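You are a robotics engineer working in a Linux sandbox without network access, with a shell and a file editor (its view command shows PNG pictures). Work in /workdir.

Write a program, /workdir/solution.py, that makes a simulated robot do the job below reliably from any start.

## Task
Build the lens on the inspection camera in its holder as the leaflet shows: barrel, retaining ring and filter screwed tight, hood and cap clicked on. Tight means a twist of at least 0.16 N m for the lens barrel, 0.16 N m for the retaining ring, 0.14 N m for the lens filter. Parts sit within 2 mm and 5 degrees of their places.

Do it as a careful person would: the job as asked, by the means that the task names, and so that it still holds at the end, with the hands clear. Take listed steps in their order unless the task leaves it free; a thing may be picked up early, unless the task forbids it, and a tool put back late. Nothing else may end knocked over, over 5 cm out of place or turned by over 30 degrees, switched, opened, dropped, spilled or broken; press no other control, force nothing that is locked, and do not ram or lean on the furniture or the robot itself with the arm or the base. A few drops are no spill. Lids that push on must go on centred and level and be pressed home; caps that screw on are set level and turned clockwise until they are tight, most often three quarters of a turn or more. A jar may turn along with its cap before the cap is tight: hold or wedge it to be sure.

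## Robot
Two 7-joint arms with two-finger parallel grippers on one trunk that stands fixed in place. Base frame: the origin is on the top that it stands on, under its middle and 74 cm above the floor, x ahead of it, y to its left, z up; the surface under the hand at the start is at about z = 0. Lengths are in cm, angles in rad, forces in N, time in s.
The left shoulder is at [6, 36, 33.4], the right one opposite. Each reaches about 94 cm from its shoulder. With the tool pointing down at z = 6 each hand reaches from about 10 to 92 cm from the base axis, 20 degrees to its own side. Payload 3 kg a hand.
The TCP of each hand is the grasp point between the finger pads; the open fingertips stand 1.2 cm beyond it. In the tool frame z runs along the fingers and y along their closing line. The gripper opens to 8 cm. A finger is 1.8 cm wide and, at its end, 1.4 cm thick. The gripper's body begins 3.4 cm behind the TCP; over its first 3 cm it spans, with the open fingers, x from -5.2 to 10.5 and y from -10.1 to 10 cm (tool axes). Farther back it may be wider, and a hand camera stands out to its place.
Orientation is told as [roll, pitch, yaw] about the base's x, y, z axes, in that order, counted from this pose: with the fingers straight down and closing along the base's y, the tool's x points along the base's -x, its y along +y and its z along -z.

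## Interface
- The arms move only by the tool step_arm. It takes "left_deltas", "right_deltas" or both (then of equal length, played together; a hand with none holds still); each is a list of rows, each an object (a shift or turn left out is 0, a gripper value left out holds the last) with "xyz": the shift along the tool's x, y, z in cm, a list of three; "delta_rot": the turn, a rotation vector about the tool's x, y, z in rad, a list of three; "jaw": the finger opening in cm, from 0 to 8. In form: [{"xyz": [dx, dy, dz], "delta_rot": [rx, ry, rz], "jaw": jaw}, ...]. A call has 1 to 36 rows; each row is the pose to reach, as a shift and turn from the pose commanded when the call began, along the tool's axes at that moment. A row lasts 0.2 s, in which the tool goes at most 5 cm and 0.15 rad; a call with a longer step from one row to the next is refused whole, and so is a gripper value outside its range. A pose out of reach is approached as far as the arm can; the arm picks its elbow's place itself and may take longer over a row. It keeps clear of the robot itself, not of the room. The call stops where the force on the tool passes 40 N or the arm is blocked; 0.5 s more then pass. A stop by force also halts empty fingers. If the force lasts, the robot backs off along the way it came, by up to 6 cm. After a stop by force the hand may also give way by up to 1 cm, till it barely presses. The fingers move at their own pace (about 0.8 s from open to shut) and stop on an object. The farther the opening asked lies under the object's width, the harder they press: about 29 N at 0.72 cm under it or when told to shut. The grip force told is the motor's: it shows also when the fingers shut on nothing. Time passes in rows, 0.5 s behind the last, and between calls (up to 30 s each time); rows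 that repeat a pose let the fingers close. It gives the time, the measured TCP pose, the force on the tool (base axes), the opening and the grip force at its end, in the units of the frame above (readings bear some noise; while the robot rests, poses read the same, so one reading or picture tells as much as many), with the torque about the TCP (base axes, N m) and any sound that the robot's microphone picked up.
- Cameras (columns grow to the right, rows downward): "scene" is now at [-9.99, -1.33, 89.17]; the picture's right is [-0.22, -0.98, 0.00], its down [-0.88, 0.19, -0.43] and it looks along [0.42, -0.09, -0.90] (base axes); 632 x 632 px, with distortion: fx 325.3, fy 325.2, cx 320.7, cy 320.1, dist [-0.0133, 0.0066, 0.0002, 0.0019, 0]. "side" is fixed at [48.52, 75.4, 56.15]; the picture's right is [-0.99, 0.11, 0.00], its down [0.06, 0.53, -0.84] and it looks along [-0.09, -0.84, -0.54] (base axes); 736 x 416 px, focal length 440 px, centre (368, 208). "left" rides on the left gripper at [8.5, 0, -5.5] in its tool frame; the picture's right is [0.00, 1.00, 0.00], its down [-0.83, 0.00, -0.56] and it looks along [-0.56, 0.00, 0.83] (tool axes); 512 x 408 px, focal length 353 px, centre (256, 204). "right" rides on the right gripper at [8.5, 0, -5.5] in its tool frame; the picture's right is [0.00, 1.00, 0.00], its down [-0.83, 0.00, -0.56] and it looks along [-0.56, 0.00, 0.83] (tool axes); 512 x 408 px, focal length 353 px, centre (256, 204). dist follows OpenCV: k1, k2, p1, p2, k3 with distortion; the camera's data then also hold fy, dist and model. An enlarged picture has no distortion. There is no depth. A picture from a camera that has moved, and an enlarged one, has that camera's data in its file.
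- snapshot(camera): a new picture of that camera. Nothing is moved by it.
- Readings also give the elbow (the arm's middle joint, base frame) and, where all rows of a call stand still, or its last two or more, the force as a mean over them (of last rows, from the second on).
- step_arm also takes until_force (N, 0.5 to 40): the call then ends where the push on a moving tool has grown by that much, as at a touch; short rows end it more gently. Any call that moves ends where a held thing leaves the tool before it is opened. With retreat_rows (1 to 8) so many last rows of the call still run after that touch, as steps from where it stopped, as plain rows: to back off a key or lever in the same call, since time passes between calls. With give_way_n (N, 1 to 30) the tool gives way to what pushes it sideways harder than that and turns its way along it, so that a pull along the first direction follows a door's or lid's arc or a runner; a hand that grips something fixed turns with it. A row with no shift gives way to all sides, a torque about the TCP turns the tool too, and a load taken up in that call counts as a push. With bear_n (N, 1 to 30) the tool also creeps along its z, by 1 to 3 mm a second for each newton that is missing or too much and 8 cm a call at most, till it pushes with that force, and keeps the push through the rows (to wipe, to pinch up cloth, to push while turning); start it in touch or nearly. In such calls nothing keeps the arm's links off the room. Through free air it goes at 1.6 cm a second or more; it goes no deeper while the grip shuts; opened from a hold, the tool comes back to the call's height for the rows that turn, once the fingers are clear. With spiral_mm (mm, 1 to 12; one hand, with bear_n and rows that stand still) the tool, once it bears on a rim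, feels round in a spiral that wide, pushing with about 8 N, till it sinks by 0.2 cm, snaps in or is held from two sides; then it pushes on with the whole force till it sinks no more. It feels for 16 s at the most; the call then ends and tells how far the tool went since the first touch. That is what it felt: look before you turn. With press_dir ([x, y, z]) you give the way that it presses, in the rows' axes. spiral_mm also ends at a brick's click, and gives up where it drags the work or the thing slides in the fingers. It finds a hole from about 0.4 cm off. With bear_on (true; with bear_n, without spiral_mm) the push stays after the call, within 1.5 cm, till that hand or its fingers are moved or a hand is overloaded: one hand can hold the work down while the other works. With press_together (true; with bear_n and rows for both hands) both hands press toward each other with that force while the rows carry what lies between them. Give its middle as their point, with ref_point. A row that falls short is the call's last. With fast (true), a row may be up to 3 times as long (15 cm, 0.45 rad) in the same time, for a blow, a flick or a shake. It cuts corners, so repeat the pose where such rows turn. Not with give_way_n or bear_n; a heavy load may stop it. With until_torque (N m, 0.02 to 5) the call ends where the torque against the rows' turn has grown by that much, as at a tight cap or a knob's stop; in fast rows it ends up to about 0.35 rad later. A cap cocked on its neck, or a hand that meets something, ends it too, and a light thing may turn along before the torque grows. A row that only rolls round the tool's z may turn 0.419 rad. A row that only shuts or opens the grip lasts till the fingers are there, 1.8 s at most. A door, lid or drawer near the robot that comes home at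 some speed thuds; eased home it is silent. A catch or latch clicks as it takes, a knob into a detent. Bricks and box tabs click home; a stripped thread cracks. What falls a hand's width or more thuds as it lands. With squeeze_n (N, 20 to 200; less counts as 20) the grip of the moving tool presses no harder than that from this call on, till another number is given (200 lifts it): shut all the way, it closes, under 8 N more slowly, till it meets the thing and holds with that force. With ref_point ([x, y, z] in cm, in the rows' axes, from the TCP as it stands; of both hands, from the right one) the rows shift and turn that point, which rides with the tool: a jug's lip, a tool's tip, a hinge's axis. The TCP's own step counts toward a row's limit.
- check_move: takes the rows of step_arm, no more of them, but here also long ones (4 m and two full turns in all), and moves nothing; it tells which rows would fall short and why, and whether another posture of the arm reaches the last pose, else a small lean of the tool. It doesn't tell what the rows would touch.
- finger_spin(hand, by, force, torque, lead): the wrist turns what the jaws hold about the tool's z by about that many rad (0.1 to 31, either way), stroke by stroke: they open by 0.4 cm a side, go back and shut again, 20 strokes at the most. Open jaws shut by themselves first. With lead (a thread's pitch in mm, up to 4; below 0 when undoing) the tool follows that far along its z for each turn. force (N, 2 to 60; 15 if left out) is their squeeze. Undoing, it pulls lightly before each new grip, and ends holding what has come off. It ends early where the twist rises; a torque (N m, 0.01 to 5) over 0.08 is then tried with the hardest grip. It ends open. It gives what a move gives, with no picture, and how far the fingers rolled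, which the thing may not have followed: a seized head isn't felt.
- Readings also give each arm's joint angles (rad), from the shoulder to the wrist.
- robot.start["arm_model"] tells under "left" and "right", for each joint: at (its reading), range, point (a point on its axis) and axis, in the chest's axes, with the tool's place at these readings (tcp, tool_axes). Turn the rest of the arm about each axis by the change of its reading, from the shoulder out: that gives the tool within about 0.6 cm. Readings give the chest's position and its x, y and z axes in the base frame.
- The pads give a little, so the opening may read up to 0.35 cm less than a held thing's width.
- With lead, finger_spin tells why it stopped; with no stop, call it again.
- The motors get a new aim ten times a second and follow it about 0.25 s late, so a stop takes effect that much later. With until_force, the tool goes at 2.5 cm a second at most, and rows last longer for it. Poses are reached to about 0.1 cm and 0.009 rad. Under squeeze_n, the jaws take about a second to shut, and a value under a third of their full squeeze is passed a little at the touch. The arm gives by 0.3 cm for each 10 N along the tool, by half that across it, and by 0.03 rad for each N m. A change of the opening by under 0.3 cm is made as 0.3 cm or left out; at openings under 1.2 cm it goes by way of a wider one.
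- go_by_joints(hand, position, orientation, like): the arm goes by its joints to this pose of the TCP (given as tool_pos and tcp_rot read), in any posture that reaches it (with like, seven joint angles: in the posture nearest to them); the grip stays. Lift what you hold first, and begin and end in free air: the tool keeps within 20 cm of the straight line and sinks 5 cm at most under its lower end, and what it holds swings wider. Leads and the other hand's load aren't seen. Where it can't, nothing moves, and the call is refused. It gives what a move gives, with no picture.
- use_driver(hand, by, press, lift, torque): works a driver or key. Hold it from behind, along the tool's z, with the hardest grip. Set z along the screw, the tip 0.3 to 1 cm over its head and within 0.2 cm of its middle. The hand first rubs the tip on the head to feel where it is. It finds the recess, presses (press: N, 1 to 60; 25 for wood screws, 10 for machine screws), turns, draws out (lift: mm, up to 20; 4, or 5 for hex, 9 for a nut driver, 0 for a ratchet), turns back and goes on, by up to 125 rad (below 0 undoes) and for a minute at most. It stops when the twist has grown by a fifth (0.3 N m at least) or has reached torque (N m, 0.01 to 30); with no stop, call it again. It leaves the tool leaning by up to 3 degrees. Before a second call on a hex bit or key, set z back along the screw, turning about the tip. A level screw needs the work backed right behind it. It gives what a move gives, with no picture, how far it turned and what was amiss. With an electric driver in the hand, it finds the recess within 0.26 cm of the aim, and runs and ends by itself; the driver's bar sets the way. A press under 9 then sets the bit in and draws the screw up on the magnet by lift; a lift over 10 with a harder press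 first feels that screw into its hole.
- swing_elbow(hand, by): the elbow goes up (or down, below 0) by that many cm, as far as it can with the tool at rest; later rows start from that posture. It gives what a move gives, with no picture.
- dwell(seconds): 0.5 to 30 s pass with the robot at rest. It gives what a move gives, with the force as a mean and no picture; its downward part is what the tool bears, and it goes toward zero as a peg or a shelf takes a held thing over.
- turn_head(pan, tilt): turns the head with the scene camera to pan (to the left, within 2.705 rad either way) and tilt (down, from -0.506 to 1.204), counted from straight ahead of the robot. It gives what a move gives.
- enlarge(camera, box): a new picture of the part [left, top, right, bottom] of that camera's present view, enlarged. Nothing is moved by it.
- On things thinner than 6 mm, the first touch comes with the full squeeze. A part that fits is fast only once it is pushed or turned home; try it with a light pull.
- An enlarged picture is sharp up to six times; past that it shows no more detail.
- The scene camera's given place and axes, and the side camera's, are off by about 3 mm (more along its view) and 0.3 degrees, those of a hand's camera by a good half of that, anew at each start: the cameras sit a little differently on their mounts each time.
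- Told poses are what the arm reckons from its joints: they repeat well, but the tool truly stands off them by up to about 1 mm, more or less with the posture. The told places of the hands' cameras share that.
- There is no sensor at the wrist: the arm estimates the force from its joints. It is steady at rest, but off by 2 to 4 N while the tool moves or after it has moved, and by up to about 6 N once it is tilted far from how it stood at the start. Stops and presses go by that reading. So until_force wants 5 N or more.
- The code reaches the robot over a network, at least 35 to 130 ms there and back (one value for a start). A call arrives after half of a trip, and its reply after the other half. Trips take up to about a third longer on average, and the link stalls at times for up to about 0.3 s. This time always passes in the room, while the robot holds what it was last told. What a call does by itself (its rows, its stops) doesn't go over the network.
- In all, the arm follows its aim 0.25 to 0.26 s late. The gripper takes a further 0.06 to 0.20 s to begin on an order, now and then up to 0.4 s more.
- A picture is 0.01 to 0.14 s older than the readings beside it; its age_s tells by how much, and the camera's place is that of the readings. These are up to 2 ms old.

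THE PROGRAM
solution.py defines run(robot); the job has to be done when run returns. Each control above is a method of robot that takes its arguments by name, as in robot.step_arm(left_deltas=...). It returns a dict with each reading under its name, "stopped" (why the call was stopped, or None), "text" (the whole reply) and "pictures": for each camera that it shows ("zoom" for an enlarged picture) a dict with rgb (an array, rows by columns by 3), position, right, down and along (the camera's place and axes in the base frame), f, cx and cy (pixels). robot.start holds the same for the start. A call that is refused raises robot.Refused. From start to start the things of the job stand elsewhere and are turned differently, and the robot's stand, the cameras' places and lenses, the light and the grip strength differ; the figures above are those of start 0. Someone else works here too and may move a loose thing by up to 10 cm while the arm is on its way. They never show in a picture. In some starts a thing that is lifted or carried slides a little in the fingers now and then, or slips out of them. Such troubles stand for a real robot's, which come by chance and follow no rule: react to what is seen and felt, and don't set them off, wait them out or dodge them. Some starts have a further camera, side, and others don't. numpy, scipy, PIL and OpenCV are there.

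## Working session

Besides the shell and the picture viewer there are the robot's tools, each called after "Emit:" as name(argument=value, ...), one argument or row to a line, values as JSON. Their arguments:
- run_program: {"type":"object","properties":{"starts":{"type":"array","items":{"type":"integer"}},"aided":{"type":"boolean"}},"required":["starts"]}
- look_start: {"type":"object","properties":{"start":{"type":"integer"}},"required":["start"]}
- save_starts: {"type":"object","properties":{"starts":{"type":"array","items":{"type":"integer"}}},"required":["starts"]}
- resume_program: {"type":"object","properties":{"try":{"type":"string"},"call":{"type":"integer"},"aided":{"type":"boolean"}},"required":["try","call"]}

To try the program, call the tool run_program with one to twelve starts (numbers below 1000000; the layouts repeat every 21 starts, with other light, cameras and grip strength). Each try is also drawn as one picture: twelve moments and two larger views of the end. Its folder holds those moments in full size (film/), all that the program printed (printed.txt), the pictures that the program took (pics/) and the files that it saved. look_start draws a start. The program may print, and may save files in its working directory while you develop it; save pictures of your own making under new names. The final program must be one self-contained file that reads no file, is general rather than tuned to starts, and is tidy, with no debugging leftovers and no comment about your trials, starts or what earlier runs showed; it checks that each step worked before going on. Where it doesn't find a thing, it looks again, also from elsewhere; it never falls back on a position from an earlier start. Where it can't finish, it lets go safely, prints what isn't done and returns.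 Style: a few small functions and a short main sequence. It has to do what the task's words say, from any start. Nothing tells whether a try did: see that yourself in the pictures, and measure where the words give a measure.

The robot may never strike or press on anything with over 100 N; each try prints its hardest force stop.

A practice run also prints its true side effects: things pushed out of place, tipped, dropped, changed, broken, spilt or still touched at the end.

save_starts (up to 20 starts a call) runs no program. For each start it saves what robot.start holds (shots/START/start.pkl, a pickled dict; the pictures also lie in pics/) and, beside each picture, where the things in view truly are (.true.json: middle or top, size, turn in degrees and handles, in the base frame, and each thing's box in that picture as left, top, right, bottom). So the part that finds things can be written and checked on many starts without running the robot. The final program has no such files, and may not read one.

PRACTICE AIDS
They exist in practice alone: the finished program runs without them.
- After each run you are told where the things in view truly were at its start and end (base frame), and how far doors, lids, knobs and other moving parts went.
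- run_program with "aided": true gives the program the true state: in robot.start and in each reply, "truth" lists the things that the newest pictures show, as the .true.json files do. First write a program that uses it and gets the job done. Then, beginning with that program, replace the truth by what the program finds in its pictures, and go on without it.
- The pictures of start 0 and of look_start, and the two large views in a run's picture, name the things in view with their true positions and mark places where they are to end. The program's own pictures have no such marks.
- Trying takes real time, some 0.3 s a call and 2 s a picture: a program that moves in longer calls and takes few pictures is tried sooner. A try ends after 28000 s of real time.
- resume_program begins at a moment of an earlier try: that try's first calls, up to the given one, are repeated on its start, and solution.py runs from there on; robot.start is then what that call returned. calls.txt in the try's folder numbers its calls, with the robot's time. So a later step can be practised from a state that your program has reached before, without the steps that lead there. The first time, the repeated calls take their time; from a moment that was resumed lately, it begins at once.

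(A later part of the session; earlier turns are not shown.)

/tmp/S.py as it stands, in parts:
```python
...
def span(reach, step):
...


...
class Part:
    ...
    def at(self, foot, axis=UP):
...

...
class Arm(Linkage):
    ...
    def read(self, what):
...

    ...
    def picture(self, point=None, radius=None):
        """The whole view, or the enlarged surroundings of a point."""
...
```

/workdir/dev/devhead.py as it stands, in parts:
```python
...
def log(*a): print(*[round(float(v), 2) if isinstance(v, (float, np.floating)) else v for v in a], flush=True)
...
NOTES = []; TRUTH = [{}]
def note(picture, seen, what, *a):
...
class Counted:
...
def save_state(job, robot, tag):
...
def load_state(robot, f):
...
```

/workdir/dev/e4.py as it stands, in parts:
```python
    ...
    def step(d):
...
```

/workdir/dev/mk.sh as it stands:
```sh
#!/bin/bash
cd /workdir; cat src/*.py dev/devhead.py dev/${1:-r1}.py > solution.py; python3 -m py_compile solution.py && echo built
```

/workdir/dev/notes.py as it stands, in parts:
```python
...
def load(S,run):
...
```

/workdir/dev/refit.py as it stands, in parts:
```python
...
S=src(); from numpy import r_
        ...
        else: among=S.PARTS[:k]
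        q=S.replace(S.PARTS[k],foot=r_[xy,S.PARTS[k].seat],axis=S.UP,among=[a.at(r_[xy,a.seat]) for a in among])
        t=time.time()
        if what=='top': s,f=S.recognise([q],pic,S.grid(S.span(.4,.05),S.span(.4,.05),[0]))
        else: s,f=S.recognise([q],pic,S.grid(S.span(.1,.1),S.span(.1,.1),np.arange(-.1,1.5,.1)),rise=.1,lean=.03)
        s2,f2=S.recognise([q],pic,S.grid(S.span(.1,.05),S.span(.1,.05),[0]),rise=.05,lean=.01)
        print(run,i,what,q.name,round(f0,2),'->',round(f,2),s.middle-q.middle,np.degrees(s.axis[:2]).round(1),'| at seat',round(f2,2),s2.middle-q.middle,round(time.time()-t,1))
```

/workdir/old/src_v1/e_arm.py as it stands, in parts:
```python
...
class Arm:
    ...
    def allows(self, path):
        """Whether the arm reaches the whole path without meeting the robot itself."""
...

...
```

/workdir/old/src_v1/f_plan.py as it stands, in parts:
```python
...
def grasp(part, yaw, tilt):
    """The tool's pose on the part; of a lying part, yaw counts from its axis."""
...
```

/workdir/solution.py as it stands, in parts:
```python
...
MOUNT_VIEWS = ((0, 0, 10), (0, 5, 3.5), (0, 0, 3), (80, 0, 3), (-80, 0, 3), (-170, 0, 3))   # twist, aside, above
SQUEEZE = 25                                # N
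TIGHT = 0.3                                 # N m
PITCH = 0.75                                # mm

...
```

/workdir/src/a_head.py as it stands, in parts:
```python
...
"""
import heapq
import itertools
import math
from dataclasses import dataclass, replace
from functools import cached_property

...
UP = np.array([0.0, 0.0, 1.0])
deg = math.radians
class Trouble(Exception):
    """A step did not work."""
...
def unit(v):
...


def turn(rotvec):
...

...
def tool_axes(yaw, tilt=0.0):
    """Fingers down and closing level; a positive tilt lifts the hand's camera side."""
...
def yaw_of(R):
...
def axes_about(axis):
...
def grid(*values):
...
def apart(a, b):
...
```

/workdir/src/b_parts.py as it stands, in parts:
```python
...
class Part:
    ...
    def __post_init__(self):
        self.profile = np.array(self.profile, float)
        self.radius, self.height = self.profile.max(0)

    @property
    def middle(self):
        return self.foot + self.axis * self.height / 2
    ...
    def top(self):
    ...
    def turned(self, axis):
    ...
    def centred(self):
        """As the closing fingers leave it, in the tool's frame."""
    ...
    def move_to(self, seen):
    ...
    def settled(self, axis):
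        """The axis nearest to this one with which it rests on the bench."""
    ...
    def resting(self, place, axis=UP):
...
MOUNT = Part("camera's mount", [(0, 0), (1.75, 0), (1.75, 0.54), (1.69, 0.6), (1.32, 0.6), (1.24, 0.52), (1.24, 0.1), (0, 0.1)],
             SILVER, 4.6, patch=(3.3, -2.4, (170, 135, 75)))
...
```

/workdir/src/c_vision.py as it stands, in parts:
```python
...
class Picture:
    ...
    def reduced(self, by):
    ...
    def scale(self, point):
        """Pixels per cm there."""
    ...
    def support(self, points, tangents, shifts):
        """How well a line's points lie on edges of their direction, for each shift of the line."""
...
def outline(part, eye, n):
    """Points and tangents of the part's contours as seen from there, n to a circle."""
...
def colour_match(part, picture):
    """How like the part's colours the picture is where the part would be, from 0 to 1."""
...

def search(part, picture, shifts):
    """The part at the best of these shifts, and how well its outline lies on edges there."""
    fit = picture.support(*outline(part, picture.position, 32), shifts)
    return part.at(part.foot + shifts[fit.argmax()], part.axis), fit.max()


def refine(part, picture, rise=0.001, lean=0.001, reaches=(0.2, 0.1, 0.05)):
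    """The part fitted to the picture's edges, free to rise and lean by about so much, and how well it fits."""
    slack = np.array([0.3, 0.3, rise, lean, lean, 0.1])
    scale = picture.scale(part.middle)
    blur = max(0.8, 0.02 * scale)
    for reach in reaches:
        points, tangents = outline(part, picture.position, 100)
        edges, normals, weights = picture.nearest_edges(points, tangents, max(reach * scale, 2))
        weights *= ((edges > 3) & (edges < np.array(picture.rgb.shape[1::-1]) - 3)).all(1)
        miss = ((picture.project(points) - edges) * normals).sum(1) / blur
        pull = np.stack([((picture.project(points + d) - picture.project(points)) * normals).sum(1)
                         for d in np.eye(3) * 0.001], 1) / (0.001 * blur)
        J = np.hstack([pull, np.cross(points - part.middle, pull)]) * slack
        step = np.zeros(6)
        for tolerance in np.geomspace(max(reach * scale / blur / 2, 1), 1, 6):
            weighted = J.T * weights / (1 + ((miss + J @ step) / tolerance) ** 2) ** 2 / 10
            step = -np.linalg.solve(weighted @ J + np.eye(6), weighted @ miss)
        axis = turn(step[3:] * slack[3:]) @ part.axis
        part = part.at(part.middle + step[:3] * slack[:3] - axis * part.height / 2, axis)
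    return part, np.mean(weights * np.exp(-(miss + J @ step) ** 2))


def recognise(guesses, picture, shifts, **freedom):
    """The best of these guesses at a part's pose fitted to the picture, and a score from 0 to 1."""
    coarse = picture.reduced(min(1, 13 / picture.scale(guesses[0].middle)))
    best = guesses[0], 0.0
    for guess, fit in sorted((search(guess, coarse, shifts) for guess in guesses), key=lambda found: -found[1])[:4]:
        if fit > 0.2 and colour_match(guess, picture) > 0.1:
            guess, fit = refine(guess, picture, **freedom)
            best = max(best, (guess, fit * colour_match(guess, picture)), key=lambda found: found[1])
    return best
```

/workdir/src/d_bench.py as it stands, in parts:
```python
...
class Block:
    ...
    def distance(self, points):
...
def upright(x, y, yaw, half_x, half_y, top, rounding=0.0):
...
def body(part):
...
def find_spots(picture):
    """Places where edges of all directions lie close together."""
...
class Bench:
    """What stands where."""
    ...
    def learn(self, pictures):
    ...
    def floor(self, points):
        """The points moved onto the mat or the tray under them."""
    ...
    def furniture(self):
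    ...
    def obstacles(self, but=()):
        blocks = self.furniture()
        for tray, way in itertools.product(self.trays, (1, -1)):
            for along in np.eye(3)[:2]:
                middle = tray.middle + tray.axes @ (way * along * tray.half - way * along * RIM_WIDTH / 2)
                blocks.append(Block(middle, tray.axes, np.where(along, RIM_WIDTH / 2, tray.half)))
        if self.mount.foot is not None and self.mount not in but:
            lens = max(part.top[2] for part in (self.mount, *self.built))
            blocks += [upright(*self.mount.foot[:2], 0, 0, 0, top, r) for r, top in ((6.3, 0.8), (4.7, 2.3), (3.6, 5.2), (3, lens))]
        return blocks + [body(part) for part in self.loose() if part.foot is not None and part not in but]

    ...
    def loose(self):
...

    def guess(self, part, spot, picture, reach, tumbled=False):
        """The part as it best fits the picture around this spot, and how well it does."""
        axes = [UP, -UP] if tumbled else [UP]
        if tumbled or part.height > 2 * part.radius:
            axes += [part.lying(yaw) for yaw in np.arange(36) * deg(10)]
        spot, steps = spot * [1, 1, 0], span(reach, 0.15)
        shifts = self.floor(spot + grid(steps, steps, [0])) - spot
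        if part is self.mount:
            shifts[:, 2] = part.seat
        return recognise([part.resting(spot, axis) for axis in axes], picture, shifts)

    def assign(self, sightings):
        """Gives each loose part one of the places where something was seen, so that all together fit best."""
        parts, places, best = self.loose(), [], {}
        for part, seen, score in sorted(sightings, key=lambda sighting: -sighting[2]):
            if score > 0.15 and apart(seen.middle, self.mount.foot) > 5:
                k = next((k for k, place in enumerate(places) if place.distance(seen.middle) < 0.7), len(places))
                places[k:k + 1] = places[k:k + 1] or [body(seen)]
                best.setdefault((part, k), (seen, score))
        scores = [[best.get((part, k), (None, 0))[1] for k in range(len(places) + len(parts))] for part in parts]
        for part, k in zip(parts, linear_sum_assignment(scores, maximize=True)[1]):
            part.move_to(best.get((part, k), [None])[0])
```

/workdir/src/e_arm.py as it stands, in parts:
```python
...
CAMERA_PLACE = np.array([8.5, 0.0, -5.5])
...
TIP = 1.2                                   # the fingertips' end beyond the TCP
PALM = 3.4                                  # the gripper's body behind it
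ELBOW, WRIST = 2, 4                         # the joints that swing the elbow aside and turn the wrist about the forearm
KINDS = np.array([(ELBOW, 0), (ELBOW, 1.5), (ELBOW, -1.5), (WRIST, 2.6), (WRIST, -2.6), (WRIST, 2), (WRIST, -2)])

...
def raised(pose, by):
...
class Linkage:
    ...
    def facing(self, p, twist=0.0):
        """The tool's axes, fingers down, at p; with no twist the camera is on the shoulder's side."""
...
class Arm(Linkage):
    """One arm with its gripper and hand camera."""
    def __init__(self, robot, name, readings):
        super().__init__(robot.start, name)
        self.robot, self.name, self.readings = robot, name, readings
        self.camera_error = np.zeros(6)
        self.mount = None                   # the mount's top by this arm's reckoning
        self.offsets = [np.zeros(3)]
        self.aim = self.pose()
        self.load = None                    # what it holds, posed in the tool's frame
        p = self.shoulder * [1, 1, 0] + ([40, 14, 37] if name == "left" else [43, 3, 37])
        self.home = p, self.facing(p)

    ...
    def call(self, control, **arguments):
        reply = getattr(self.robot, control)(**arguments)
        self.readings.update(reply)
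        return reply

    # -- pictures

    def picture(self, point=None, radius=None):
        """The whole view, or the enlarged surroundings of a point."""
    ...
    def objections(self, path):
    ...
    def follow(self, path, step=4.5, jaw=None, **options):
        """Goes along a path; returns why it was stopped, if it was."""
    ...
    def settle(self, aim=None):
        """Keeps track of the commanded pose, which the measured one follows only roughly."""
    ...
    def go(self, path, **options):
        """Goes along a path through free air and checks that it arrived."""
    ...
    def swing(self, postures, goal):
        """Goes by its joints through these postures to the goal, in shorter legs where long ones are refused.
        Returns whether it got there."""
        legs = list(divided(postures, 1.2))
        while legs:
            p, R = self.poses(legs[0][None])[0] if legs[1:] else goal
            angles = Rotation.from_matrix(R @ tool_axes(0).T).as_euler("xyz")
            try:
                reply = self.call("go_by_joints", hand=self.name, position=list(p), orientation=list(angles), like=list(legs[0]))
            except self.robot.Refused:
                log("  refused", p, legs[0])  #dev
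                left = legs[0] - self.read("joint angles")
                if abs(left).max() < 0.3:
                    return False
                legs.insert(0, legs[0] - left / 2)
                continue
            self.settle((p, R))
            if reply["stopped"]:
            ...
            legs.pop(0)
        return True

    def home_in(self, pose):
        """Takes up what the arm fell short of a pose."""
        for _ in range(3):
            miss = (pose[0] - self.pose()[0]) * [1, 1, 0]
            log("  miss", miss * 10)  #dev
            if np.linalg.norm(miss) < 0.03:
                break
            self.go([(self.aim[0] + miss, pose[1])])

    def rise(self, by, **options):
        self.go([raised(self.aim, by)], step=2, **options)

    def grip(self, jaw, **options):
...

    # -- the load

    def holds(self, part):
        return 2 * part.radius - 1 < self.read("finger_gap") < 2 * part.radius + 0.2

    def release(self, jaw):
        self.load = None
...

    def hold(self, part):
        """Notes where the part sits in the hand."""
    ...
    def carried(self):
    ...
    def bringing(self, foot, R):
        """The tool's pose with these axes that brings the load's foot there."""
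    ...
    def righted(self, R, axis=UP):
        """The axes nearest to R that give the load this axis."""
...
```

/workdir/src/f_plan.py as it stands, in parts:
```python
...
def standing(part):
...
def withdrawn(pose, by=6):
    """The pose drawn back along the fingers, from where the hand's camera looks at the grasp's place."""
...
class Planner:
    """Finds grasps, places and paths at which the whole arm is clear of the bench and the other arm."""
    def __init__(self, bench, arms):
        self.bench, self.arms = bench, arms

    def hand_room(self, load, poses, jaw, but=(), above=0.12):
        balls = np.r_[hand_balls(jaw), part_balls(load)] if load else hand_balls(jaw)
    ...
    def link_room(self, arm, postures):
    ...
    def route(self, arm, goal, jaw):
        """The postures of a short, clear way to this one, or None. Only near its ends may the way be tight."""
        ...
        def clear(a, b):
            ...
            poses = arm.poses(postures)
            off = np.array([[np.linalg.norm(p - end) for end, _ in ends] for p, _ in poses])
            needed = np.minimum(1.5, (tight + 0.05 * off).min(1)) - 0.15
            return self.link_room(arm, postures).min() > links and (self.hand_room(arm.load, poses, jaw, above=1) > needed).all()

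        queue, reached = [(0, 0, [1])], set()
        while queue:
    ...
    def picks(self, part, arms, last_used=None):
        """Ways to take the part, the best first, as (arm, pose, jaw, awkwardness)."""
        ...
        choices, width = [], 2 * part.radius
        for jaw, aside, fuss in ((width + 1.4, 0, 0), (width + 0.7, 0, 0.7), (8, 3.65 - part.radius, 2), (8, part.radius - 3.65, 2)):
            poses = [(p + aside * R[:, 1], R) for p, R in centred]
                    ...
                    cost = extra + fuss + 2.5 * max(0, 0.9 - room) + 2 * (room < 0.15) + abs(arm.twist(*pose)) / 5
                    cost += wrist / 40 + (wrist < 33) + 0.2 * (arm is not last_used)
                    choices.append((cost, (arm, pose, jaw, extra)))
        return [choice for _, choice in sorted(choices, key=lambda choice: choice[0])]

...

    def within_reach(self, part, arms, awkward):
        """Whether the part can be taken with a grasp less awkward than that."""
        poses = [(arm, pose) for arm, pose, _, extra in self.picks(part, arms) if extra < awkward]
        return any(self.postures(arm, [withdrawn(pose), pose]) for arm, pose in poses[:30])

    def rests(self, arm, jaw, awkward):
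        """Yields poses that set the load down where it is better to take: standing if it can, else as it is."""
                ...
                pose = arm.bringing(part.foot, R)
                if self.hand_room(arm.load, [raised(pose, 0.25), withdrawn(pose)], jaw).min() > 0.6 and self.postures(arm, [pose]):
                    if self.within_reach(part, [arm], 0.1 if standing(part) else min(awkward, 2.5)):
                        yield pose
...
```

View /workdir/out/n.png

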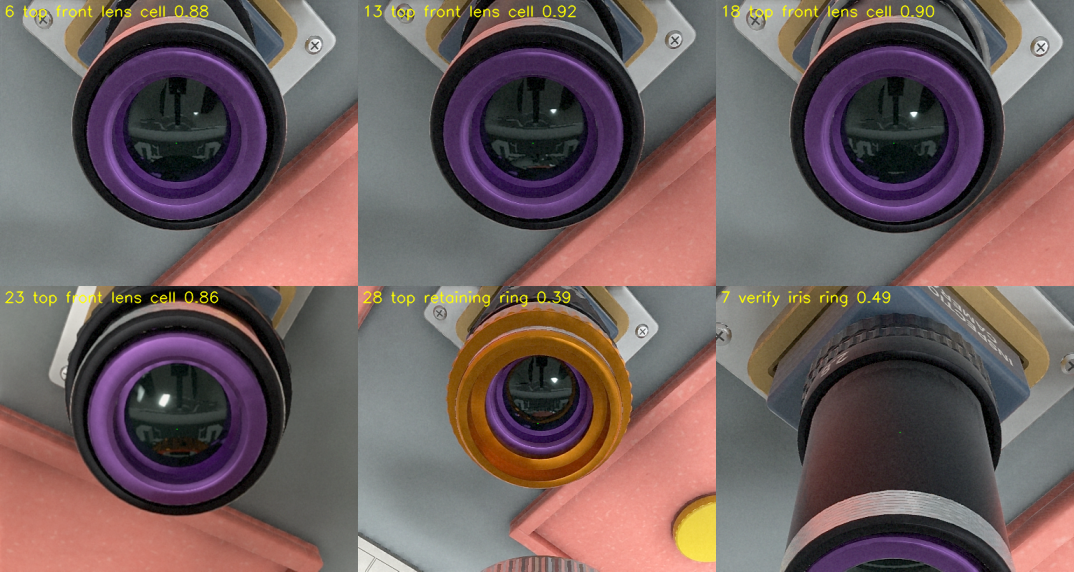

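```bash
cd /workdir && mkdir -p old/src_v3 && cp src/*.py old/src_v3/ && python3 - <<'E'
import re
f='src/c_vision.py'; s=open(f).read()
a=s.index('def search('); b=s.index('def refine(')
s=s[:a]+'''def search(part, picture, shifts, count):
    """Yields the part at the best few of these shifts, each with how well its outline lies on edges there."""
    fit = picture.support(*outline(part, picture.position, 32), shifts)
    for _ in range(count):
        best = fit.argmax()
        yield part.at(part.foot + shifts[best], part.axis), fit[best]
        fit[np.linalg.norm(shifts - shifts[best], axis=1) < 0.19] = 0


'''+s[b:]
a=s.index('def recognise(')
s=s[:a]+'''def recognise(guesses, picture, shifts, expected=None, **freedom):
    """The best of these guesses at a part's pose fitted to the picture, and a score from 0 to 1."""
    coarse = picture.reduced(min(1, 13 / picture.scale(guesses[0].middle)))
    found = [peak for guess in guesses for peak in search(guess, coarse, shifts, max(1, 3 // len(guesses)))]
    starts = [guess for guess, fit in sorted(found, key=lambda peak: -peak[1])[:4] if fit > 0.2]
    best = guesses[0], 0.0
    for guess in filter(None, [expected, *starts]):
        if colour_match(guess, picture) > 0.1:
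            guess, fit = refine(guess, picture, **freedom)
            best = max(best, (guess, fit * colour_match(guess, picture)), key=lambda fitted: fitted[1])
    return best
'''
open(f,'w').write(s)
f='dev/refit.py'; s=open(f).read()
s=s.replace("axis=S.UP,among","axis=S.UP,patch=None,among").replace("S.span(.4,.05),[0]))","S.span(.4,.05),[0]),q,lean=.004)").replace("np.arange(-.1,1.5,.1)),rise","np.arange(-.1,1.5,.1)),q,rise").replace("s.middle-q.middle,np","s.top-q.top,np")
open(f,'w').write(s)
E
python3 dev/refit.py | cut -c1-150; grep -h lowered runs/02[3-6]*/printed.txt runs/03*/printed.txt
```

```text
030 0 verify lens barrel 0.48 -> 0.73 [ 0.04  0.01 -0.03] [-0.1 -0. ] | at seat 0.73 [ 0.05  0.01 -0.03] 0.2
030 6 top lens barrel 0.88 -> 0.58 [-0.02  0.02 -0.  ] [-0.   0.1] | at seat 0.71 [-0.02  0.02 -0.06] 0.3
030 7 verify iris ring 0.49 -> 0.73 [-0.04  0.04  0.05] [-1.  -0.6] | at seat 0.68 [-0.03  0.06  0.01] 0.2
030 13 top lens barrel 0.92 -> 0.61 [ 0.01  0.01 -0.  ] [0.  0.1] | at seat 0.65 [ 0.01  0.01 -0.04] 0.2
030 14 verify scale ring 0.56 -> 0.69 [-0.12 -0.05  0.18] [-2.1 -2.6] | at seat 0.0 [0. 0. 0.] 0.1
030 18 top lens barrel 0.9 -> 0.67 [-0.01  0.02 -0.  ] [0.1 0. ] | at seat 0.75 [-0.01  0.02 -0.05] 0.3
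030 19 verify focus ring 0.56 -> 0.72 [-0.09 -0.01  0.08] [-0.3 -0.2] | at seat 0.72 [-0.07  0.    0.06] 0.2
030 23 top lens barrel 0.86 -> 0.48 [ 0.02  0.   -0.  ] [-0.  0.] | at seat 0.59 [ 0.05 -0.04 -0.03] 0.3
030 24 verify retaining ring 0.65 -> 0.72 [ 0.02 -0.03 -0.05] [0.  0.1] | at seat 0.71 [ 0.02 -0.03 -0.04] 0.2
030 28 top retaining ring 0.39 -> 0.64 [ 0. -0. -0.] [ 0. -0.] | at seat 0.64 [ 0.   -0.   -0.03] 0.3
030 29 verify lens filter 0.74 -> 0.79 [ 0.02  0.03 -0.05] [0.6 0.5] | at seat 0.78 [ 0.01  0.03 -0.05] 0.2
030 33 top lens filter 0.43 -> 0.69 [-0.01  0.02 -0.  ] [0.1 0.1] | at seat 0.71 [-0.02  0.01 -0.03] 0.2
031 11 top lens barrel 0.9 -> 0.63 [-0.02  0.02 -0.  ] [0.  0.1] | at seat 0.72 [-0.02  0.01 -0.04] 0.3
031 12 verify iris ring 0.57 -> 0.62 [-0.01 -0.02  0.03] [-0.7 -0.9] | at seat 0.61 [ 0.   -0.01  0.01] 0.1
031 20 top lens barrel 0.85 -> 0.69 [ 0.01  0.02 -0.  ] [0.1 0. ] | at seat 0.76 [ 0.    0.02 -0.03] 0.3
031 21 verify scale ring 0.45 -> 0.7 [-0.09 -0.06  0.14] [-1.2 -2.8] | at seat 0.67 [-0.04  0.    0.02] 0.1
031 27 top lens barrel 0.85 -> 0.64 [-0.    0.01 -0.  ] [0. 0.] | at seat 0.76 [ 0.    0.01 -0.06] 0.3
031 28 verify focus ring 0.44 -> 0.73 [-0.03  0.03  0.1 ] [0.2 0.3] | at seat 0.69 [-0.03  0.03  0.07] 0.2
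031 34 top lens barrel 0.91 -> 0.5 [ 0.03 -0.02 -0.  ] [0.  0.1] | at seat 0.6 [ 0.02 -0.04 -0.03] 0.3
031 35 verify retaining ring 0.65 -> 0.71 [ 0.02 -0.03 -0.03] [ 0.1 -0. ] | at seat 0.7 [ 0.02 -0.03 -0.03] 0.2
031 43 top retaining ring 0.63 -> 0.67 [-0.02 -0.   -0.  ] [0. 0.] | at seat 0.67 [-0.02 -0.   -0.02] 0.3
031 44 verify lens filter 0.68 -> 0.81 [ 0.04  0.04 -0.04] [0.6 0.5] | at seat 0.8 [ 0.04  0.03 -0.05] 0.2
036 3 top lens filter 0.45 -> 0.67 [-0.01 -0.   -0.  ] [0.1 0. ] | at seat 0.69 [-0.01 -0.   -0.03] 0.2
036 4 verify lens hood 0.88 -> 0.89 [ 0.02  0.02 -0.02] [-0.  -0.1] | at seat 0.89 [ 0.02  0.02 -0.02] 0.2
036 12 top lens hood 0.35 -> 0.77 [-0.01  0.03  0.  ] [-0. -0.] | at seat 0.76 [-0.01  0.03  0.01] 0.2
036 13 verify dust cap 0.86 -> 0.87 [0.02 0.04 0.04] [-0.  -0.1] | at seat 0.87 [0.03 0.05 0.03] 0.2
028 0 verify lens barrel 0.53 -> 0.71 [0.01 0.04 0.16] [-0.2 -0.2] | at seat 0.71 [0.02 0.06 0.15] 0.2
028 1 verify lens barrel 0.38 -> 0.68 [0.02 0.05 0.08] [-0.2 -0.3] | at seat 0.68 [0.03 0.07 0.08] 0.3
028 2 verify lens barrel 0.16 -> 0.69 [-0.03  0.03  0.04] [ 0.1 -0.4] | at seat 0.69 [-0.04  0.06  0.04] 0.2
028 3 verify lens barrel 0.14 -> 0.65 [-0.02  0.03  0.01] [ 0.1 -0.4] | at seat 0.64 [-0.03  0.06  0.01] 0.2
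026 4 verify second lens cell 0.87 -> 0.87 [-0.02  0.02  0.03] [ 0.3 -0. ] | at seat 0.87 [-0.02  0.02  0.02] 0.1
026 9 verify aperture stop 0.73 -> 0.71 [0.01 0.08 0.05] [0.2 0.1] | at seat 0.7 [0.03 0.1  0.02] 0.1
026 14 verify third lens cell 0.83 -> 0.73 [ 0.1  -0.04 -0.1 ] [0.1 0. ] | at seat 0.66 [ 0.07  0.03 -0.03] 0.1
026 19 verify long spacer 0.66 -> 0.67 [ 0.03 -0.1   0.  ] [-0.  -0.7] | at seat 0.65 [ 0.04 -0.1  -0.01] 0.1
026 24 verify front lens cell 0.88 -> 0.88 [ 0.05 -0.03 -0.02] [ 0.1 -0.1] | at seat 0.88 [ 0.05 -0.03 -0.02] 0.1
023 16 verify rear lens cell 0.83 -> 0.85 [ 0.02 -0.06 -0.06] [ 0.2 -0.4] | at seat 0.84 [ 0.02 -0.06 -0.05] 0.1
023 21 verify short spacer 0.71 -> 0.71 [ 0.03 -0.01  0.06] [-0.2 -0.6] | at seat 0.7 [ 0.04 -0.    0.05] 0.1
  lowered [0.09 0.04 0.23] True [0.9 0.6 0.2]
  lowered [ 0.03 -0.01  0.04] True [-1.1  0.5  0.2]
  lowered [-0.05 -0.    0.03] True [0.1 1.9 1.2]
  lowered [0.04 0.06 0.  ] True [-0.8  0.3  2.9]
  lowered [ 0.01 -0.05 -0.  ] True [1.5 0.9 1.9]
  lowered [ 0.04 -0.07 -0.05] False [2.2 1.3 5. ]
  lowered [0.01 0.05 0.03] False [-0.7  0.1  6.7]
  lowered [0.04 0.02 0.15] True [0.2 0.9 2.1]
  lowered [0.01 0.03 2.54] False [-0.4  1.7  1. ]
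  lowered [-0.06  0.03  1.34] False [-0.3  0.6  0.8]
  lowered [-0.01 -0.01  0.22] True [1.2 0.6 2.2]
  lowered [-0.05 -0.04 -0.15] False [ 2.4 -0.8  3. ]
  lowered [ 0.07  0.04 -0.16] False [1.2 1.9 1.8]
  lowered [-0.06 -0.06  0.06] True [-0.3  1.5  2.9]
  lowered [-0.05  0.04  2.49] False [0.2 1.2 3.3]
  lowered [0.   0.01 1.31] False [-0.1  0.   2.2]
  lowered [-0.03 -0.01  0.12] True [-1.8 -0.5  0.5]
  lowered [ 0.03 -0.12  0.17] True [ 0.3 -0.6  1.5]
  lowered [0.01 0.13 0.15] True [-0.3  2.3  3.3]
  lowered [0.06 0.01 0.2 ] True [-0.1  2.2  3.7]
  lowered [-0.02  0.02  0.34] True [-1.5  1.1  3.1]
```

```bash
cd /workdir && python3 - <<'E'
def sub(f,a,b,n=1):
    s=open(f).read(); assert s.count(a)>=1,(f,a); open(f,'w').write(s.replace(a,b) if n==0 else s.replace(a,b,n))
sub('src/a_head.py','import heapq','import copy\nimport heapq')
sub('src/a_head.py','import math\n','import math\nimport re\n')
sub('src/b_parts.py','''        self.radius, self.height = self.profile.max(0)
''','''        self.radius, self.height = self.profile.max(0)
        self.width = 2 * self.profile[self.profile[:, 1] >= self.grip, 0].max()     # between the fingers
        self.jaw = 2 * self.radius + 1.4                                            # an opening that clears it
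''')
sub('src/d_bench.py','''            lens = max(part.top[2] for part in (self.mount, *self.built))
            blocks += [upright(*self.mount.foot[:2], 0, 0, 0, top, r) for r, top in ((6.3, 0.8), (4.7, 2.3), (3.6, 5.2), (3, lens))]''',
'''            steps = (6.3, 0.8), (4.7, 2.3), (3.6, 5.2), (3, self.lens_height())
            blocks += [upright(*self.mount.foot[:2], 0, 0, 0, top, radius) for radius, top in steps]''')
sub('src/d_bench.py','''    def guess(self''','''    def named(self, name):
        return next(part for part in self.parts if part.name == name)

    def lens_height(self):
        return max(part.seat + part.height for part in (self.mount, *self.built))

    def front(self):
        """The part that the next one has to enter or pass over."""
        return [part for part in (self.mount, *self.built) if part.seat + part.height > self.lens_height() - 0.3][-1]

    def near_lens(self, part, reach):
        return part.foot is not None and apart(part.middle, self.mount.foot) < reach

    def guess(self''')
sub('src/d_bench.py','''            part.move_to(best.get((part, k), [None])[0])''','''            if (part, k) in best:
                part.move_to(best[part, k][0])''')
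sub('src/d_bench.py','''if score > 0.15 and apart(seen.middle, self.mount.foot) > 5:''','''if score > 0.15 and not self.near_lens(seen, 5):''')
sub('src/e_arm.py','''        reply = getattr(self.robot, control)(**arguments)
        self.readings.update(reply)
''','''        try:
            reply = getattr(self.robot, control)(**arguments)
        except self.robot.Refused as refusal:
            raise Trouble(f"a move was refused: {refusal}")
        self.readings.update(reply)
        self.snapped |= "snap" in str(reply.get("heard"))
''')
sub('src/e_arm.py','''        p = self.shoulder * [1, 1, 0] + (''','''        self.snapped = False
        p = self.shoulder * [1, 1, 0] + (''')
sub('src/e_arm.py','            except self.robot.Refused:\n                log(','            except Trouble:\n                log(')
sub('src/e_arm.py','''        for _ in range(3):
            miss = (pose[0] - self.pose()[0]) * [1, 1, 0]
            log("  miss", miss * 10)  #dev
            if np.linalg.norm(miss) < 0.03:
                break
            self.go([(self.aim[0] + miss, pose[1])])

    def rise(self, by, **options):
        self.go([raised(self.aim, by)], step=2, **options)
''','''        for _ in range(2):
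            miss = (pose[0] - self.pose()[0]) * [1, 1, 0]
            if np.linalg.norm(miss) > 0.05:
                self.go([(self.aim[0] + miss, pose[1])])

    def rise(self, by, **options):
        self.go([raised(self.aim, by)], step=2, **options)
''')
sub('src/e_arm.py','return 2 * part.radius - 1 < self.read','return part.width - 0.4 < self.read')
sub('src/f_plan.py','''        self.bench, self.arms = bench, arms
''','''        self.bench, self.arms = bench, arms
        self.whim = 0                       # grows with each failed try, and varies the choices
''')
sub('src/f_plan.py','''            off = np.array([[np.linalg.norm(p - end) for end, _ in ends] for p, _ in poses])
            needed = np.minimum(1.5, (tight + 0.05 * off).min(1)) - 0.15
            return self.link_room(arm, postures).min() > links and (self.hand_room(arm.load, poses, jaw, above=1) > needed).all()
''','''            off = np.array([[np.linalg.norm(p - end) for end, _ in ends] for p, _ in poses])
            needed = np.minimum(1.5, (tight + 0.05 * off).min(1)) - 0.15
            room = self.hand_room(arm.load, poses, jaw, above=np.minimum(5, 1 + off.min(1, keepdims=True) / 4))
            return (room > needed).all() and self.link_room(arm, postures).min() > links
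''')
sub('src/f_plan.py','((width + 1.4, 0, 0), (width','((part.jaw, 0, 0), (width')
sub('src/f_plan.py','''0.2 * (arm is not last_used)
''','''0.2 * (arm is not last_used)
                    cost += self.whim / 3 * math.cos(yaw_of(pose[1]) - 2.4 * self.whim)
''')
sub('src/f_plan.py','def rests(self, arm, jaw, awkward):','def rests(self, arm, awkward):')
sub('src/f_plan.py','withdrawn(pose)], jaw).min()','withdrawn(pose)], part.jaw).min()')
E
cat > src/g_job.py <<'E'


# ---------------------------------------------------------------- the job

VIEWPOINTS = ((27, 11, 0, 0), (29, 11, 0, 20), (29, 11, 0, 42), (29, 34, 0, 42), (29, 34, 0, 20), (27, 34, 0, 0),
              (33, 24, 80, 0))              # of each hand's camera: x, y to its own side, yaw, tilt
MOUNT_VIEWS = ((0, 0, 10), (0, 5, 3.5), (0, 0, 3), (80, 0, 3), (-80, 0, 3), (-170, 0, 3))   # twist, aside, above
PROUD = {"set": 0.0, "screw": 0.3, "click": 0.15}   # how far over its seat a part rests till it is fastened
SQUEEZE = 25                                # N
TIGHT, TIGHT_ENOUGH = 0.3, 0.21             # N m
PITCH = 0.75                                # mm
TRIES = 8


def camera_fit(views, top):
    """The camera's error and the mount's top that best explain where each picture shows that top."""
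    def misses(v):
        result = [v[:3] / 0.2, v[3:6] / 0.004]
        for picture, seen in views:
            local, corrected = (seen - picture.position) @ picture.axes, picture.corrected(v[:6])
            miss = ([*v[6:], top[2]] - corrected.position) @ corrected.axes - local
            result.append(miss @ axes_about(unit(local)) / [0.015, 0.015, 0.1])
        return np.concatenate(result)
    fit = least_squares(misses, np.r_[np.zeros(6), top[:2]], loss="soft_l1", x_scale="jac")
    log("camera", fit.x[:3], fit.x[3:6] * 1000, fit.x[6:], (fit.fun[6:].reshape(-1, 3) * [0.15, 0.15, 1]).ravel())  #dev
    return fit.x[:6], np.r_[fit.x[6:], top[2]]


def ended_tight(stopped):
    """Whether a spin's reason for stopping tells of enough twist."""
    twist = re.search(r"([\d.]+) N m", stopped or "")
    return float(twist[1]) >= TIGHT_ENOUGH if twist else "torque asked" in (stopped or "")


class Job:
    def __init__(self, robot):
        readings = dict(robot.start)
        self.arms = [Arm(robot, name, readings) for name in ("left", "right")]
        self.bench = Bench()
        self.planner = Planner(self.bench, self.arms)
        self.active = self.arms[0]          # only one arm works at a time; the other waits aside
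        self.searches = 0                   # how many have left a part unfound

    # -- getting about

    def travel(self, arm, goal, then=()):
        """Goes there if there is a clear way, and on from there; returns whether it did."""
        if goal is not arm.home:
            self.park(self.arms[arm is self.arms[0]])
            self.active = arm
        jaw = 2 * arm.load.radius if arm.load else 8
        postures = self.planner.hand_room(arm.load, [goal], jaw)[0] > 0 and self.planner.postures(arm, [goal, *then])
        if postures and not any("no clear posture" in arm.objections([pose]) for pose in (goal, *then)):
            for posture in postures:
                way = self.planner.route(arm, posture, jaw)
                if way and arm.swing(way, goal) and not (then and "short" in arm.objections(then)):
                    return True
        return False

    def park(self, *arms):
        for arm in arms or self.by_turns():
            if np.linalg.norm(arm.aim[0] - arm.home[0]) > 1 and not self.travel(arm, arm.home):
                raise Trouble(f"the {arm.name} arm has no way out")

    def by_turns(self):
        return sorted(self.arms, key=lambda arm: arm is not self.active)

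    def reach_lens(self, arm, aside, high, low):
        """Goes beside the lens, in a posture from which the TCP can go down its axis between these heights."""
        for twist in np.roll([0, -30, 30, -60, 60, -90, 90], -self.planner.whim):
            R = arm.facing(arm.mount, deg(twist))
            R = arm.righted(R) if arm.load else R
            over, home = ((np.r_[arm.mount[:2], z], R) for z in (high, low))
            if self.travel(arm, (over[0] - aside * R[:, 0], R), [over, home]):
                return
        raise Trouble("the lens is out of reach")

    # -- finding things

    def tour(self):
        """Yields the hand cameras' pictures from all over the bench, from elsewhere after a search in vain."""
        shift = np.sin(self.searches * np.array([2.4, 1.3, 4.0])) * [3, 5, 2]
        for arm in self.by_turns():
            for x, y, yaw, tilt in VIEWPOINTS:
                R = tool_axes(arm.side * deg(yaw), deg(tilt))
                if self.travel(arm, (shift + [x, arm.side * y, 38] - R @ CAMERA_PLACE, R)):
                    yield arm, arm.picture()
                else: log("no way to viewpoint", arm.name, x, y, yaw, tilt)  #dev

    def locate(self):
        """Finds the loose parts by an enlarged look at every spot; at first the mount too, and later also what has tumbled."""
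        bench, sightings, looked = self.bench, [], []
        first = bench.mount.foot is None
        tumbled = [part for part in bench.loose() if not first and (part.foot is None or not standing(part))]
        for arm, picture in self.tour():
            for spot in find_spots(picture):
                known = bench.furniture() + [body(seen) for _, seen, score in sightings if score > 0.5]
                if min(block.distance(spot) for block in known) > 0.5 and sum(apart(spot, s) < 2.5 for s in looked) < 2:
                    looked.append(spot)
                    zoom = arm.picture(spot, 7.5)
                    wanted = bench.loose() + [bench.mount] * first
                    sightings += [(part, *bench.guess(part, spot, zoom, 4, part in tumbled)) for part in wanted]
        if first:
            mounts = [(score, seen) for part, seen, score in sightings if part is bench.mount and score > 0.1]
            if not mounts:
                self.searches += 1
                raise Trouble("the camera is not to be seen")
            bench.mount = replace(max(mounts, key=lambda found: found[0])[1], patch=None)
        bench.assign(sightings)
        self.searches += any(part.foot is None for part in bench.loose())
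        log("located", len(looked), [p.name for p in bench.loose() if p.foot is None], [(p.name, p.middle, p.axis, round(max(s for q, _, s in sightings if q is p), 2)) for p in tumbled if p.foot is not None])  #dev

    def calibrate(self, arm):
        """Finds how the hand's camera truly sits, from views of the mount from all round."""
        mount, views = self.bench.mount, []
        arm.camera_error = np.zeros(6)
        for twist, aside, above in MOUNT_VIEWS:
            R = arm.facing(mount.top, deg(twist))
            if self.travel(arm, (mount.top + above * UP - aside * R[:, 0], R)):
                picture = arm.picture(mount.middle, 4)
                seen, fit = recognise([mount], picture, grid(span(1, 0.1), span(1, 0.1), [0]), rise=0.2)
                note(picture, seen, "mount", fit)  #dev
                if fit > 0.15:
                    views.append((picture, seen.top))
        if len(views) < 3:
            raise Trouble("the camera's mount is not to be seen")
        arm.camera_error, arm.mount = camera_fit(views, mount.top)
        mount.foot = arm.mount - mount.height * UP

    def survey(self):
        self.park()
        self.bench.learn([picture for _, picture in self.tour()])
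        self.bench.mount = replace(MOUNT)
        self.locate()
        for arm in self.by_turns():
            self.calibrate(arm)

    # -- handling a part

    def inspect(self, arm, part, pose):
        """Measures a loose part from close by; returns the pose of the grasp moved along with it."""
        picture = arm.picture(part.middle, max(part.radius, part.height / 2) + 2)
        lying = abs(part.axis[2]) < 0.7
        guesses = [part.turned(turn(yaw * UP) @ part.axis) for yaw in span(0.15 * lying, 0.05)]
        seen, fit = recognise(guesses, picture, grid(span(1, 0.1), span(1, 0.1), [0]), part, lean=0.03 if lying else 0.001)
        note(picture, seen, "inspect", fit, seen.foot - part.foot)  #dev
        swung = turn(np.cross(part.axis, seen.axis) * UP)
        pose = seen.middle + swung @ (pose[0] - part.middle), swung @ pose[1]
        part.move_to(seen if fit > 0.2 else None)
        if part.foot is None:
            raise Trouble(f"the {part.name} is not where it was")
        return pose

    def take(self, part):
        """Lifts the part; returns the arm and how awkward its grasp is."""
        for arm, pose, jaw, awkward in self.planner.picks(part, self.arms, self.active)[:150]:
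            if self.travel(arm, withdrawn(pose), [raised(pose, 3), pose]):
                break
        else:
            raise Trouble(f"the {part.name} is out of reach")
        log("take", part.name, arm.name, "twist", arm.twist(*pose), "z", pose[1][:, 2], "jaw", jaw, "awkward", awkward, pose[0])  #dev
        arm.grip(8)
        pose = self.inspect(arm, part, pose)
        above = part.middle[2] + part.depth + 2.8 - pose[0][2]
        arm.go([raised(pose, above)], jaw=jaw)
        pose = self.inspect(arm, part, pose)
        arm.follow([raised(pose, above), pose], step=0.6, until_force=10)
        log("  down", arm.pose()[0] - pose[0])  #dev
        seen = replace(part)
        part.move_to(None)
        if np.linalg.norm(arm.pose()[0] - pose[0]) > 0.45:
            raise Trouble(f"something bars the way to the {part.name}")
        arm.grasp(seen)
        arm.rise(2.5)
        return arm, awkward

    def examine(self, arm):
        """Measures how the load sits in the fingers, in which it may have slid."""
        if not arm.holds(arm.load):
            raise Trouble(f"the {arm.load.name} has slipped out")
        part, R = arm.carried(), arm.pose()[1]
        picture = arm.picture(part.middle, max(part.radius, part.height / 2) + 1.7)
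        seen, fit = recognise([part], picture, grid(span(0.3, 0.1), span(0.1, 0.1), [0]) @ R.T, part, rise=0.03, lean=0.03)
        guesses = [part.turned(turn(R[:, 1] * lean) @ part.axis) for lean in span(0.5, 0.1)]
        slid, better = recognise(guesses, picture, grid(span(1.2, 0.1), [0], span(1.2, 0.1)) @ R.T, rise=0.15, lean=0.06)
        note(picture, seen, "held", fit, R.T @ (seen.foot - part.foot), np.degrees(R.T @ (seen.axis - part.axis)), "| free", better, R.T @ (slid.foot - part.foot), np.degrees(R.T @ (slid.axis - part.axis)), "gap", arm.read("finger_gap"))  #dev
        if max(fit, better) > 0.2:
            arm.hold(slid if better > 1.25 * fit else seen)

    def put_down(self, arm, awkward=math.inf):
        """Sets the load down at a free place."""
        part = self.bench.named(arm.load.name)
        self.examine(arm)
        for pose in itertools.islice(self.planner.rests(arm, awkward), 20):
            if self.travel(arm, raised(pose, 2), [pose, withdrawn(pose)]):
                break
        else:
            raise Trouble(f"there is no room to set the {part.name} down")
        log("put down", arm.twist(*pose), pose[1][:, 2], pose[0])  #dev
        rest = part.resting(self.bench.floor(arm.carried().middle), part.settled(arm.carried().axis))
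        self.examine(arm)
        pose = arm.bringing(rest.foot, arm.righted(pose[1], rest.axis))
        arm.go([raised(pose, 1)], step=0.5)
        arm.follow([raised(pose, -0.15)], step=0.15, until_force=6)
        log("  set", arm.carried().foot - rest.foot)  #dev
        part.move_to(rest)
        arm.release(part.jaw)
        arm.go([withdrawn(arm.aim)], step=1.5)

    def fetch(self, part):
        """Takes the part standing and from above, setting it down on the way if that needs a new grasp."""
        for _ in range(6):
            arm, awkward = self.take(part)
            if not awkward:
                return arm
            self.put_down(arm, awkward)
        raise Trouble(f"the {part.name} cannot be taken from above")

    def make_room(self, part):
        """Moves what the lens would bar once it is taller, and what bars the way to this part."""
        others = [other for other in self.bench.loose() if other is not part and other.foot is not None]
        for other in others:
            if self.bench.near_lens(other, 16) and self.planner.will_be_barred(other):
                self.put_down(*self.take(other))
        for other in sorted(others, key=lambda other: apart(other.middle, part.middle)):
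            if apart(other.middle, part.middle) < 10 and not self.planner.within_reach(part) and self.planner.within_reach(other):
                self.put_down(*self.take(other))

    # -- building

    def in_place(self, arm, part, proud=0.0):
        """The part as it would sit on the lens."""
        among = [other for other in self.bench.built if other is not part]
        return replace(part, foot=np.r_[arm.mount[:2], part.seat + proud], axis=UP, patch=None, among=among)

    def find_entry(self, arm):
        """The middle of the lens's front."""
        front = self.bench.front()
        expected = self.in_place(arm, front)
        picture = arm.picture(expected.top, front.radius + 1)
        seen, fit = recognise([expected], picture, grid(span(0.5, 0.05), span(0.5, 0.05), [0]), expected, lean=0.004)
        note(picture, seen, "top", fit, seen.top - expected.top)  #dev
        if fit < 0.15:
            raise Trouble(f"the {front.name} is not to be seen on the lens")
        return np.r_[(seen.top + np.clip(expected.top - seen.top, -0.03, 0.03))[:2], self.bench.lens_height()]

    def insert(self, arm, part):
        """Lowers the load onto the lens till it sits or the palm is down, and lets go of it."""
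        below = arm.load.foot[2]
        self.reach_lens(arm, 5, self.bench.lens_height() + 1.5 + below, part.seat + below)
        self.examine(arm)
        entry = self.find_entry(arm)
        start = arm.bringing(entry + 0.25 * UP, arm.righted(arm.aim[1]))
        arm.go([raised(start, 1.2), start], step=1, until_force=12)
        arm.home_in(start)
        arm.snapped = False
        lowest = max(part.seat - 0.2, entry[2] + 0.4 - PALM - arm.load.foot[2])
        deep_enough = max(lowest, part.seat) + 0.65 * min(entry[2] - part.seat, 0.9)
        for force in (7, 9, 11):
            stopped = arm.follow([raised(arm.aim, lowest - arm.carried().foot[2])], step=0.15, until_force=force)
            log("  lowered", arm.carried().foot - [*entry[:2], part.seat], bool(stopped), arm.read("ft_force"), "gap", arm.read("finger_gap"))  #dev
            if arm.carried().foot[2] < deep_enough or not arm.holds(part):
                part.move_to(part.at(np.r_[entry[:2], part.seat]))
                return arm.release(part.jaw)
        raise Trouble(f"the {part.name} does not go in")

    def surround(self, arm, part):
        """Sets the open fingers upright round the part on the lens, as far down as the palm allows."""
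        z = max(part.seat + PROUD[part.joint] / 2 + part.grip + TIP, self.bench.lens_height() + 0.4 - PALM)
        if apart(arm.aim[0], part.foot) > 1.5:
            self.reach_lens(arm, 0, max(self.bench.lens_height(), part.top[2]) + 4, z)
        arm.go([(np.r_[part.foot[:2], z], tool_axes(yaw_of(arm.aim[1])))], step=1, jaw=part.jaw, until_force=12)

    def look_at_seat(self, arm, part):
        """The part as it is seen on the lens, or None, and whether that is in its place."""
        expected, best = self.in_place(arm, part, PROUD[part.joint]), (None, 0.2)
        for rise in (0, 2, 3):
            if rise:
                arm.rise(rise, jaw=8)
            picture = arm.picture(expected.middle, max(part.radius, part.height / 2) + 1.5)
            shifts = grid(span(0.3, 0.1), span(0.3, 0.1), np.arange(0, 1.5, 0.1))
            seen, fit = recognise([expected], picture, shifts, expected, rise=0.1, lean=0.04)
            aside = np.linalg.norm(np.cross(seen.middle - expected.middle, unit(seen.middle - picture.position)))
            note(picture, seen, "seat", fit, seen.foot - expected.foot, np.degrees(seen.axis[:2]), "aside", aside)  #dev
            if fit > 0.2 and aside < 0.28 and seen.axis[2] > math.cos(deg(6)):
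                return seen, True
            best = max(best, (seen, fit), key=lambda found: found[1])
        return best[0], False

    def screw(self, arm, part):
        """Turns the part clockwise till it is tight; undoes it again if it jams early or never bites."""
        rolled = 0
        for torque in (TIGHT, TIGHT, TIGHT, TIGHT_ENOUGH, TIGHT_ENOUGH):
            self.surround(arm, part)
            reply = arm.spin(by=13, torque=torque, lead=PITCH)
            rolled += reply["fingers rolled"]
            if ended_tight(reply["stopped"]):
                if rolled > 9:
                    return True
                break
        arm.spin(by=-31, lead=-PITCH)
        return False

    def click(self, arm, part):
        """Presses the part with the fingertips on its rim till it snaps."""
        for force, swing in ((28, 0), (36, 1), (36, -2)):
            arm.go([(part.top + (TIP + 0.7) * UP, arm.aim[1])], step=1)
            arm.go([(arm.aim[0], turn(swing * UP) @ arm.aim[1])], jaw=part.width - 1.5)
            arm.grip(part.width - 1.5)
            arm.follow([raised(arm.aim, -2.2)], step=0.08, until_force=force)
            log("  press", arm.pose()[0] - part.top - TIP * UP, arm.read("ft_force"), arm.snapped)  #dev
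            arm.follow([(part.top + (TIP + 0.7) * UP, arm.aim[1])], step=0.5)
            if arm.snapped:
                return True
        return False

    def build_next(self):
        """Builds the next part in. One that is nowhere on the bench may have dropped onto the lens."""
        part = self.bench.loose()[0]
        if part.foot is None:
            self.locate()
        if part.foot is None:
            part.move_to(self.in_place(self.active, part))
        if not self.bench.near_lens(part, 1):
            self.make_room(part)
            self.insert(self.fetch(part), part)
        arm = self.active
        self.surround(arm, part)
        seen, sits = self.look_at_seat(arm, part)
        if sits and (part.joint == "set" or (self.screw if part.joint == "screw" else self.click)(arm, part)):
            self.bench.built.append(part)
            return
        if seen:
            arm.grip(part.jaw)
            self.surround(arm, part)
        part.move_to(None)
        if seen:
            arm.grasp(seen)
        raise Trouble(f"the {part.name} did not go home")

    # -- after each step

    def clear_off(self):
        """Lifts the working hand clear of the lens or the bench, and empties it."""
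        arm, bench = self.active, self.bench
        if arm.load and not arm.holds(arm.load):
            part = bench.named(arm.load.name)
            part.move_to(self.in_place(arm, part) if bench.near_lens(arm.carried(), 0.5) else None)
            arm.load = None
        if not arm.load and arm.read("grasp_force") > 5:
            arm.grip(min(arm.read("finger_gap") + 1.2, 8))
        lowest = min(arm.aim[0][2] - TIP, arm.carried().middle[2] - arm.carried().depth if arm.load else math.inf)
        at_lens = arm.mount is not None and apart(arm.aim[0], arm.mount) < 4
        free = max(part.top[2] for part in (bench.mount, *bench.parts) if bench.near_lens(part, 1)) + 2.3 if at_lens else 4.5
        if lowest < free - 0.3:
            arm.follow([raised(arm.aim, free - lowest)], step=1.5)
        if arm.load:
            self.put_down(arm)

    def persist(self, step):
        """Tries a step till it works."""
        for self.planner.whim in range(TRIES):
            try:
                self.clear_off()
                return step()
            except Trouble as trouble:
                reason = trouble
                log("TROUBLE", self.active.robot.n, trouble)  #dev
        raise reason


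def run(robot):
    job = Job(robot)
    try:
        job.persist(job.survey)
        while job.bench.loose():
            job.persist(job.build_next)
    except Trouble as trouble:
        print(f"Not built in, as {trouble}: {', '.join(part.name for part in job.bench.loose())}.")
    try:
        job.persist(job.park)
    except Trouble as trouble:
        print(f"The hands are not back at rest, as {trouble}.")
E
python3 - <<'E'
def sub(f,a,b,n=1):
    s=open(f).read(); assert s.count(a)>=1,(f,a); open(f,'w').write(s.replace(a,b) if n==0 else s.replace(a,b,n))
sub('/workdir/src/e_arm.py','''    def release(self, jaw):''','''    def grasp(self, part):
        """Shuts the fingers on the part, which they centre."""
        self.grip(0, squeeze_n=SQUEEZE)
        log("  gap", self.read("finger_gap"), self.read("grasp_force"))  #dev
        if not self.holds(part):
            raise Trouble(f"the fingers missed the {part.name}")
        self.hold(part)
        self.load = self.load.centred()

    def release(self, jaw):''')
sub('/workdir/src/e_arm.py','''    # -- the load
''','''    def spin(self, **arguments):
        before = self.aim  #dev
        reply = self.call("finger_spin", hand=self.name, **arguments)
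        self.settle()
        log("  spin", reply["fingers rolled"], reply["strokes"], self.pose()[0] - before[0], self.read("tcp_rot")[:2] * 100)  #dev
        return reply

    # -- the load
''')
sub('/workdir/src/e_arm.py','PALM = 3.4 ','SQUEEZE = 25                                # N\nPALM = 3.4 ')
sub('/workdir/src/g_job.py','SQUEEZE = 25                                # N\n','')
sub('/workdir/src/e_arm.py','''SQUEEZE = 25                                # N
PALM = 3.4                                  # the gripper's body behind it
''','''PALM = 3.4                                  # the gripper's body behind it
SQUEEZE = 25                                # N
''')
sub('/workdir/src/f_plan.py','''    def within_reach(self, part, arms, awkward):
        """Whether the part can be taken with a grasp less awkward than that."""
        poses = [(arm, pose) for arm, pose, _, extra in self.picks(part, arms) if extra < awkward]
        return any(self.postures(arm, [withdrawn(pose), pose]) for arm, pose in poses[:30])
''','''    def within_reach(self, part, arms=None, awkward=math.inf, among=150):
        """Whether the part can be taken with a grasp less awkward than that."""
        poses = [(arm, pose) for arm, pose, _, extra in self.picks(part, arms or self.arms) if extra < awkward]
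        return any(self.postures(arm, [withdrawn(pose), pose]) for arm, pose in poses[:among])

    def will_be_barred(self, part):
        """Whether the part can be taken now, but not when its turn has come."""
        later = copy.copy(self.bench)
        later.built = later.parts[:later.parts.index(part)]
        return not Planner(later, self.arms).within_reach(part) and self.within_reach(part)
''')
sub('/workdir/src/f_plan.py','min(awkward, 2.5)):','min(awkward, 2.5), 30):')
E
cat > dev/r1.py <<'E'


def run(robot):
    robot = Counted(robot); t0 = time.time()
    job = load_state(robot, '/workdir/dev/state.pkl') if robot.start['clock'] > 1 else Job(robot)
    try:
        if job.bench.mount.foot is None:
            job.persist(job.survey); save_state(job, robot, 0)
        while job.bench.loose():
            job.persist(job.build_next); save_state(job, robot, len(job.bench.built))
    except Trouble as trouble:
        print("GAVE UP", trouble)
    finally:
        save_state(job, robot, 'end')
        pickle.dump(NOTES, open('notes.pkl', 'wb'))
    job.persist(job.park)
    print("END calls", robot.n, "real", round(time.time() - t0), "cpu", round(time.process_time()))
E
dev/mk.sh r1
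```

```text
built
```

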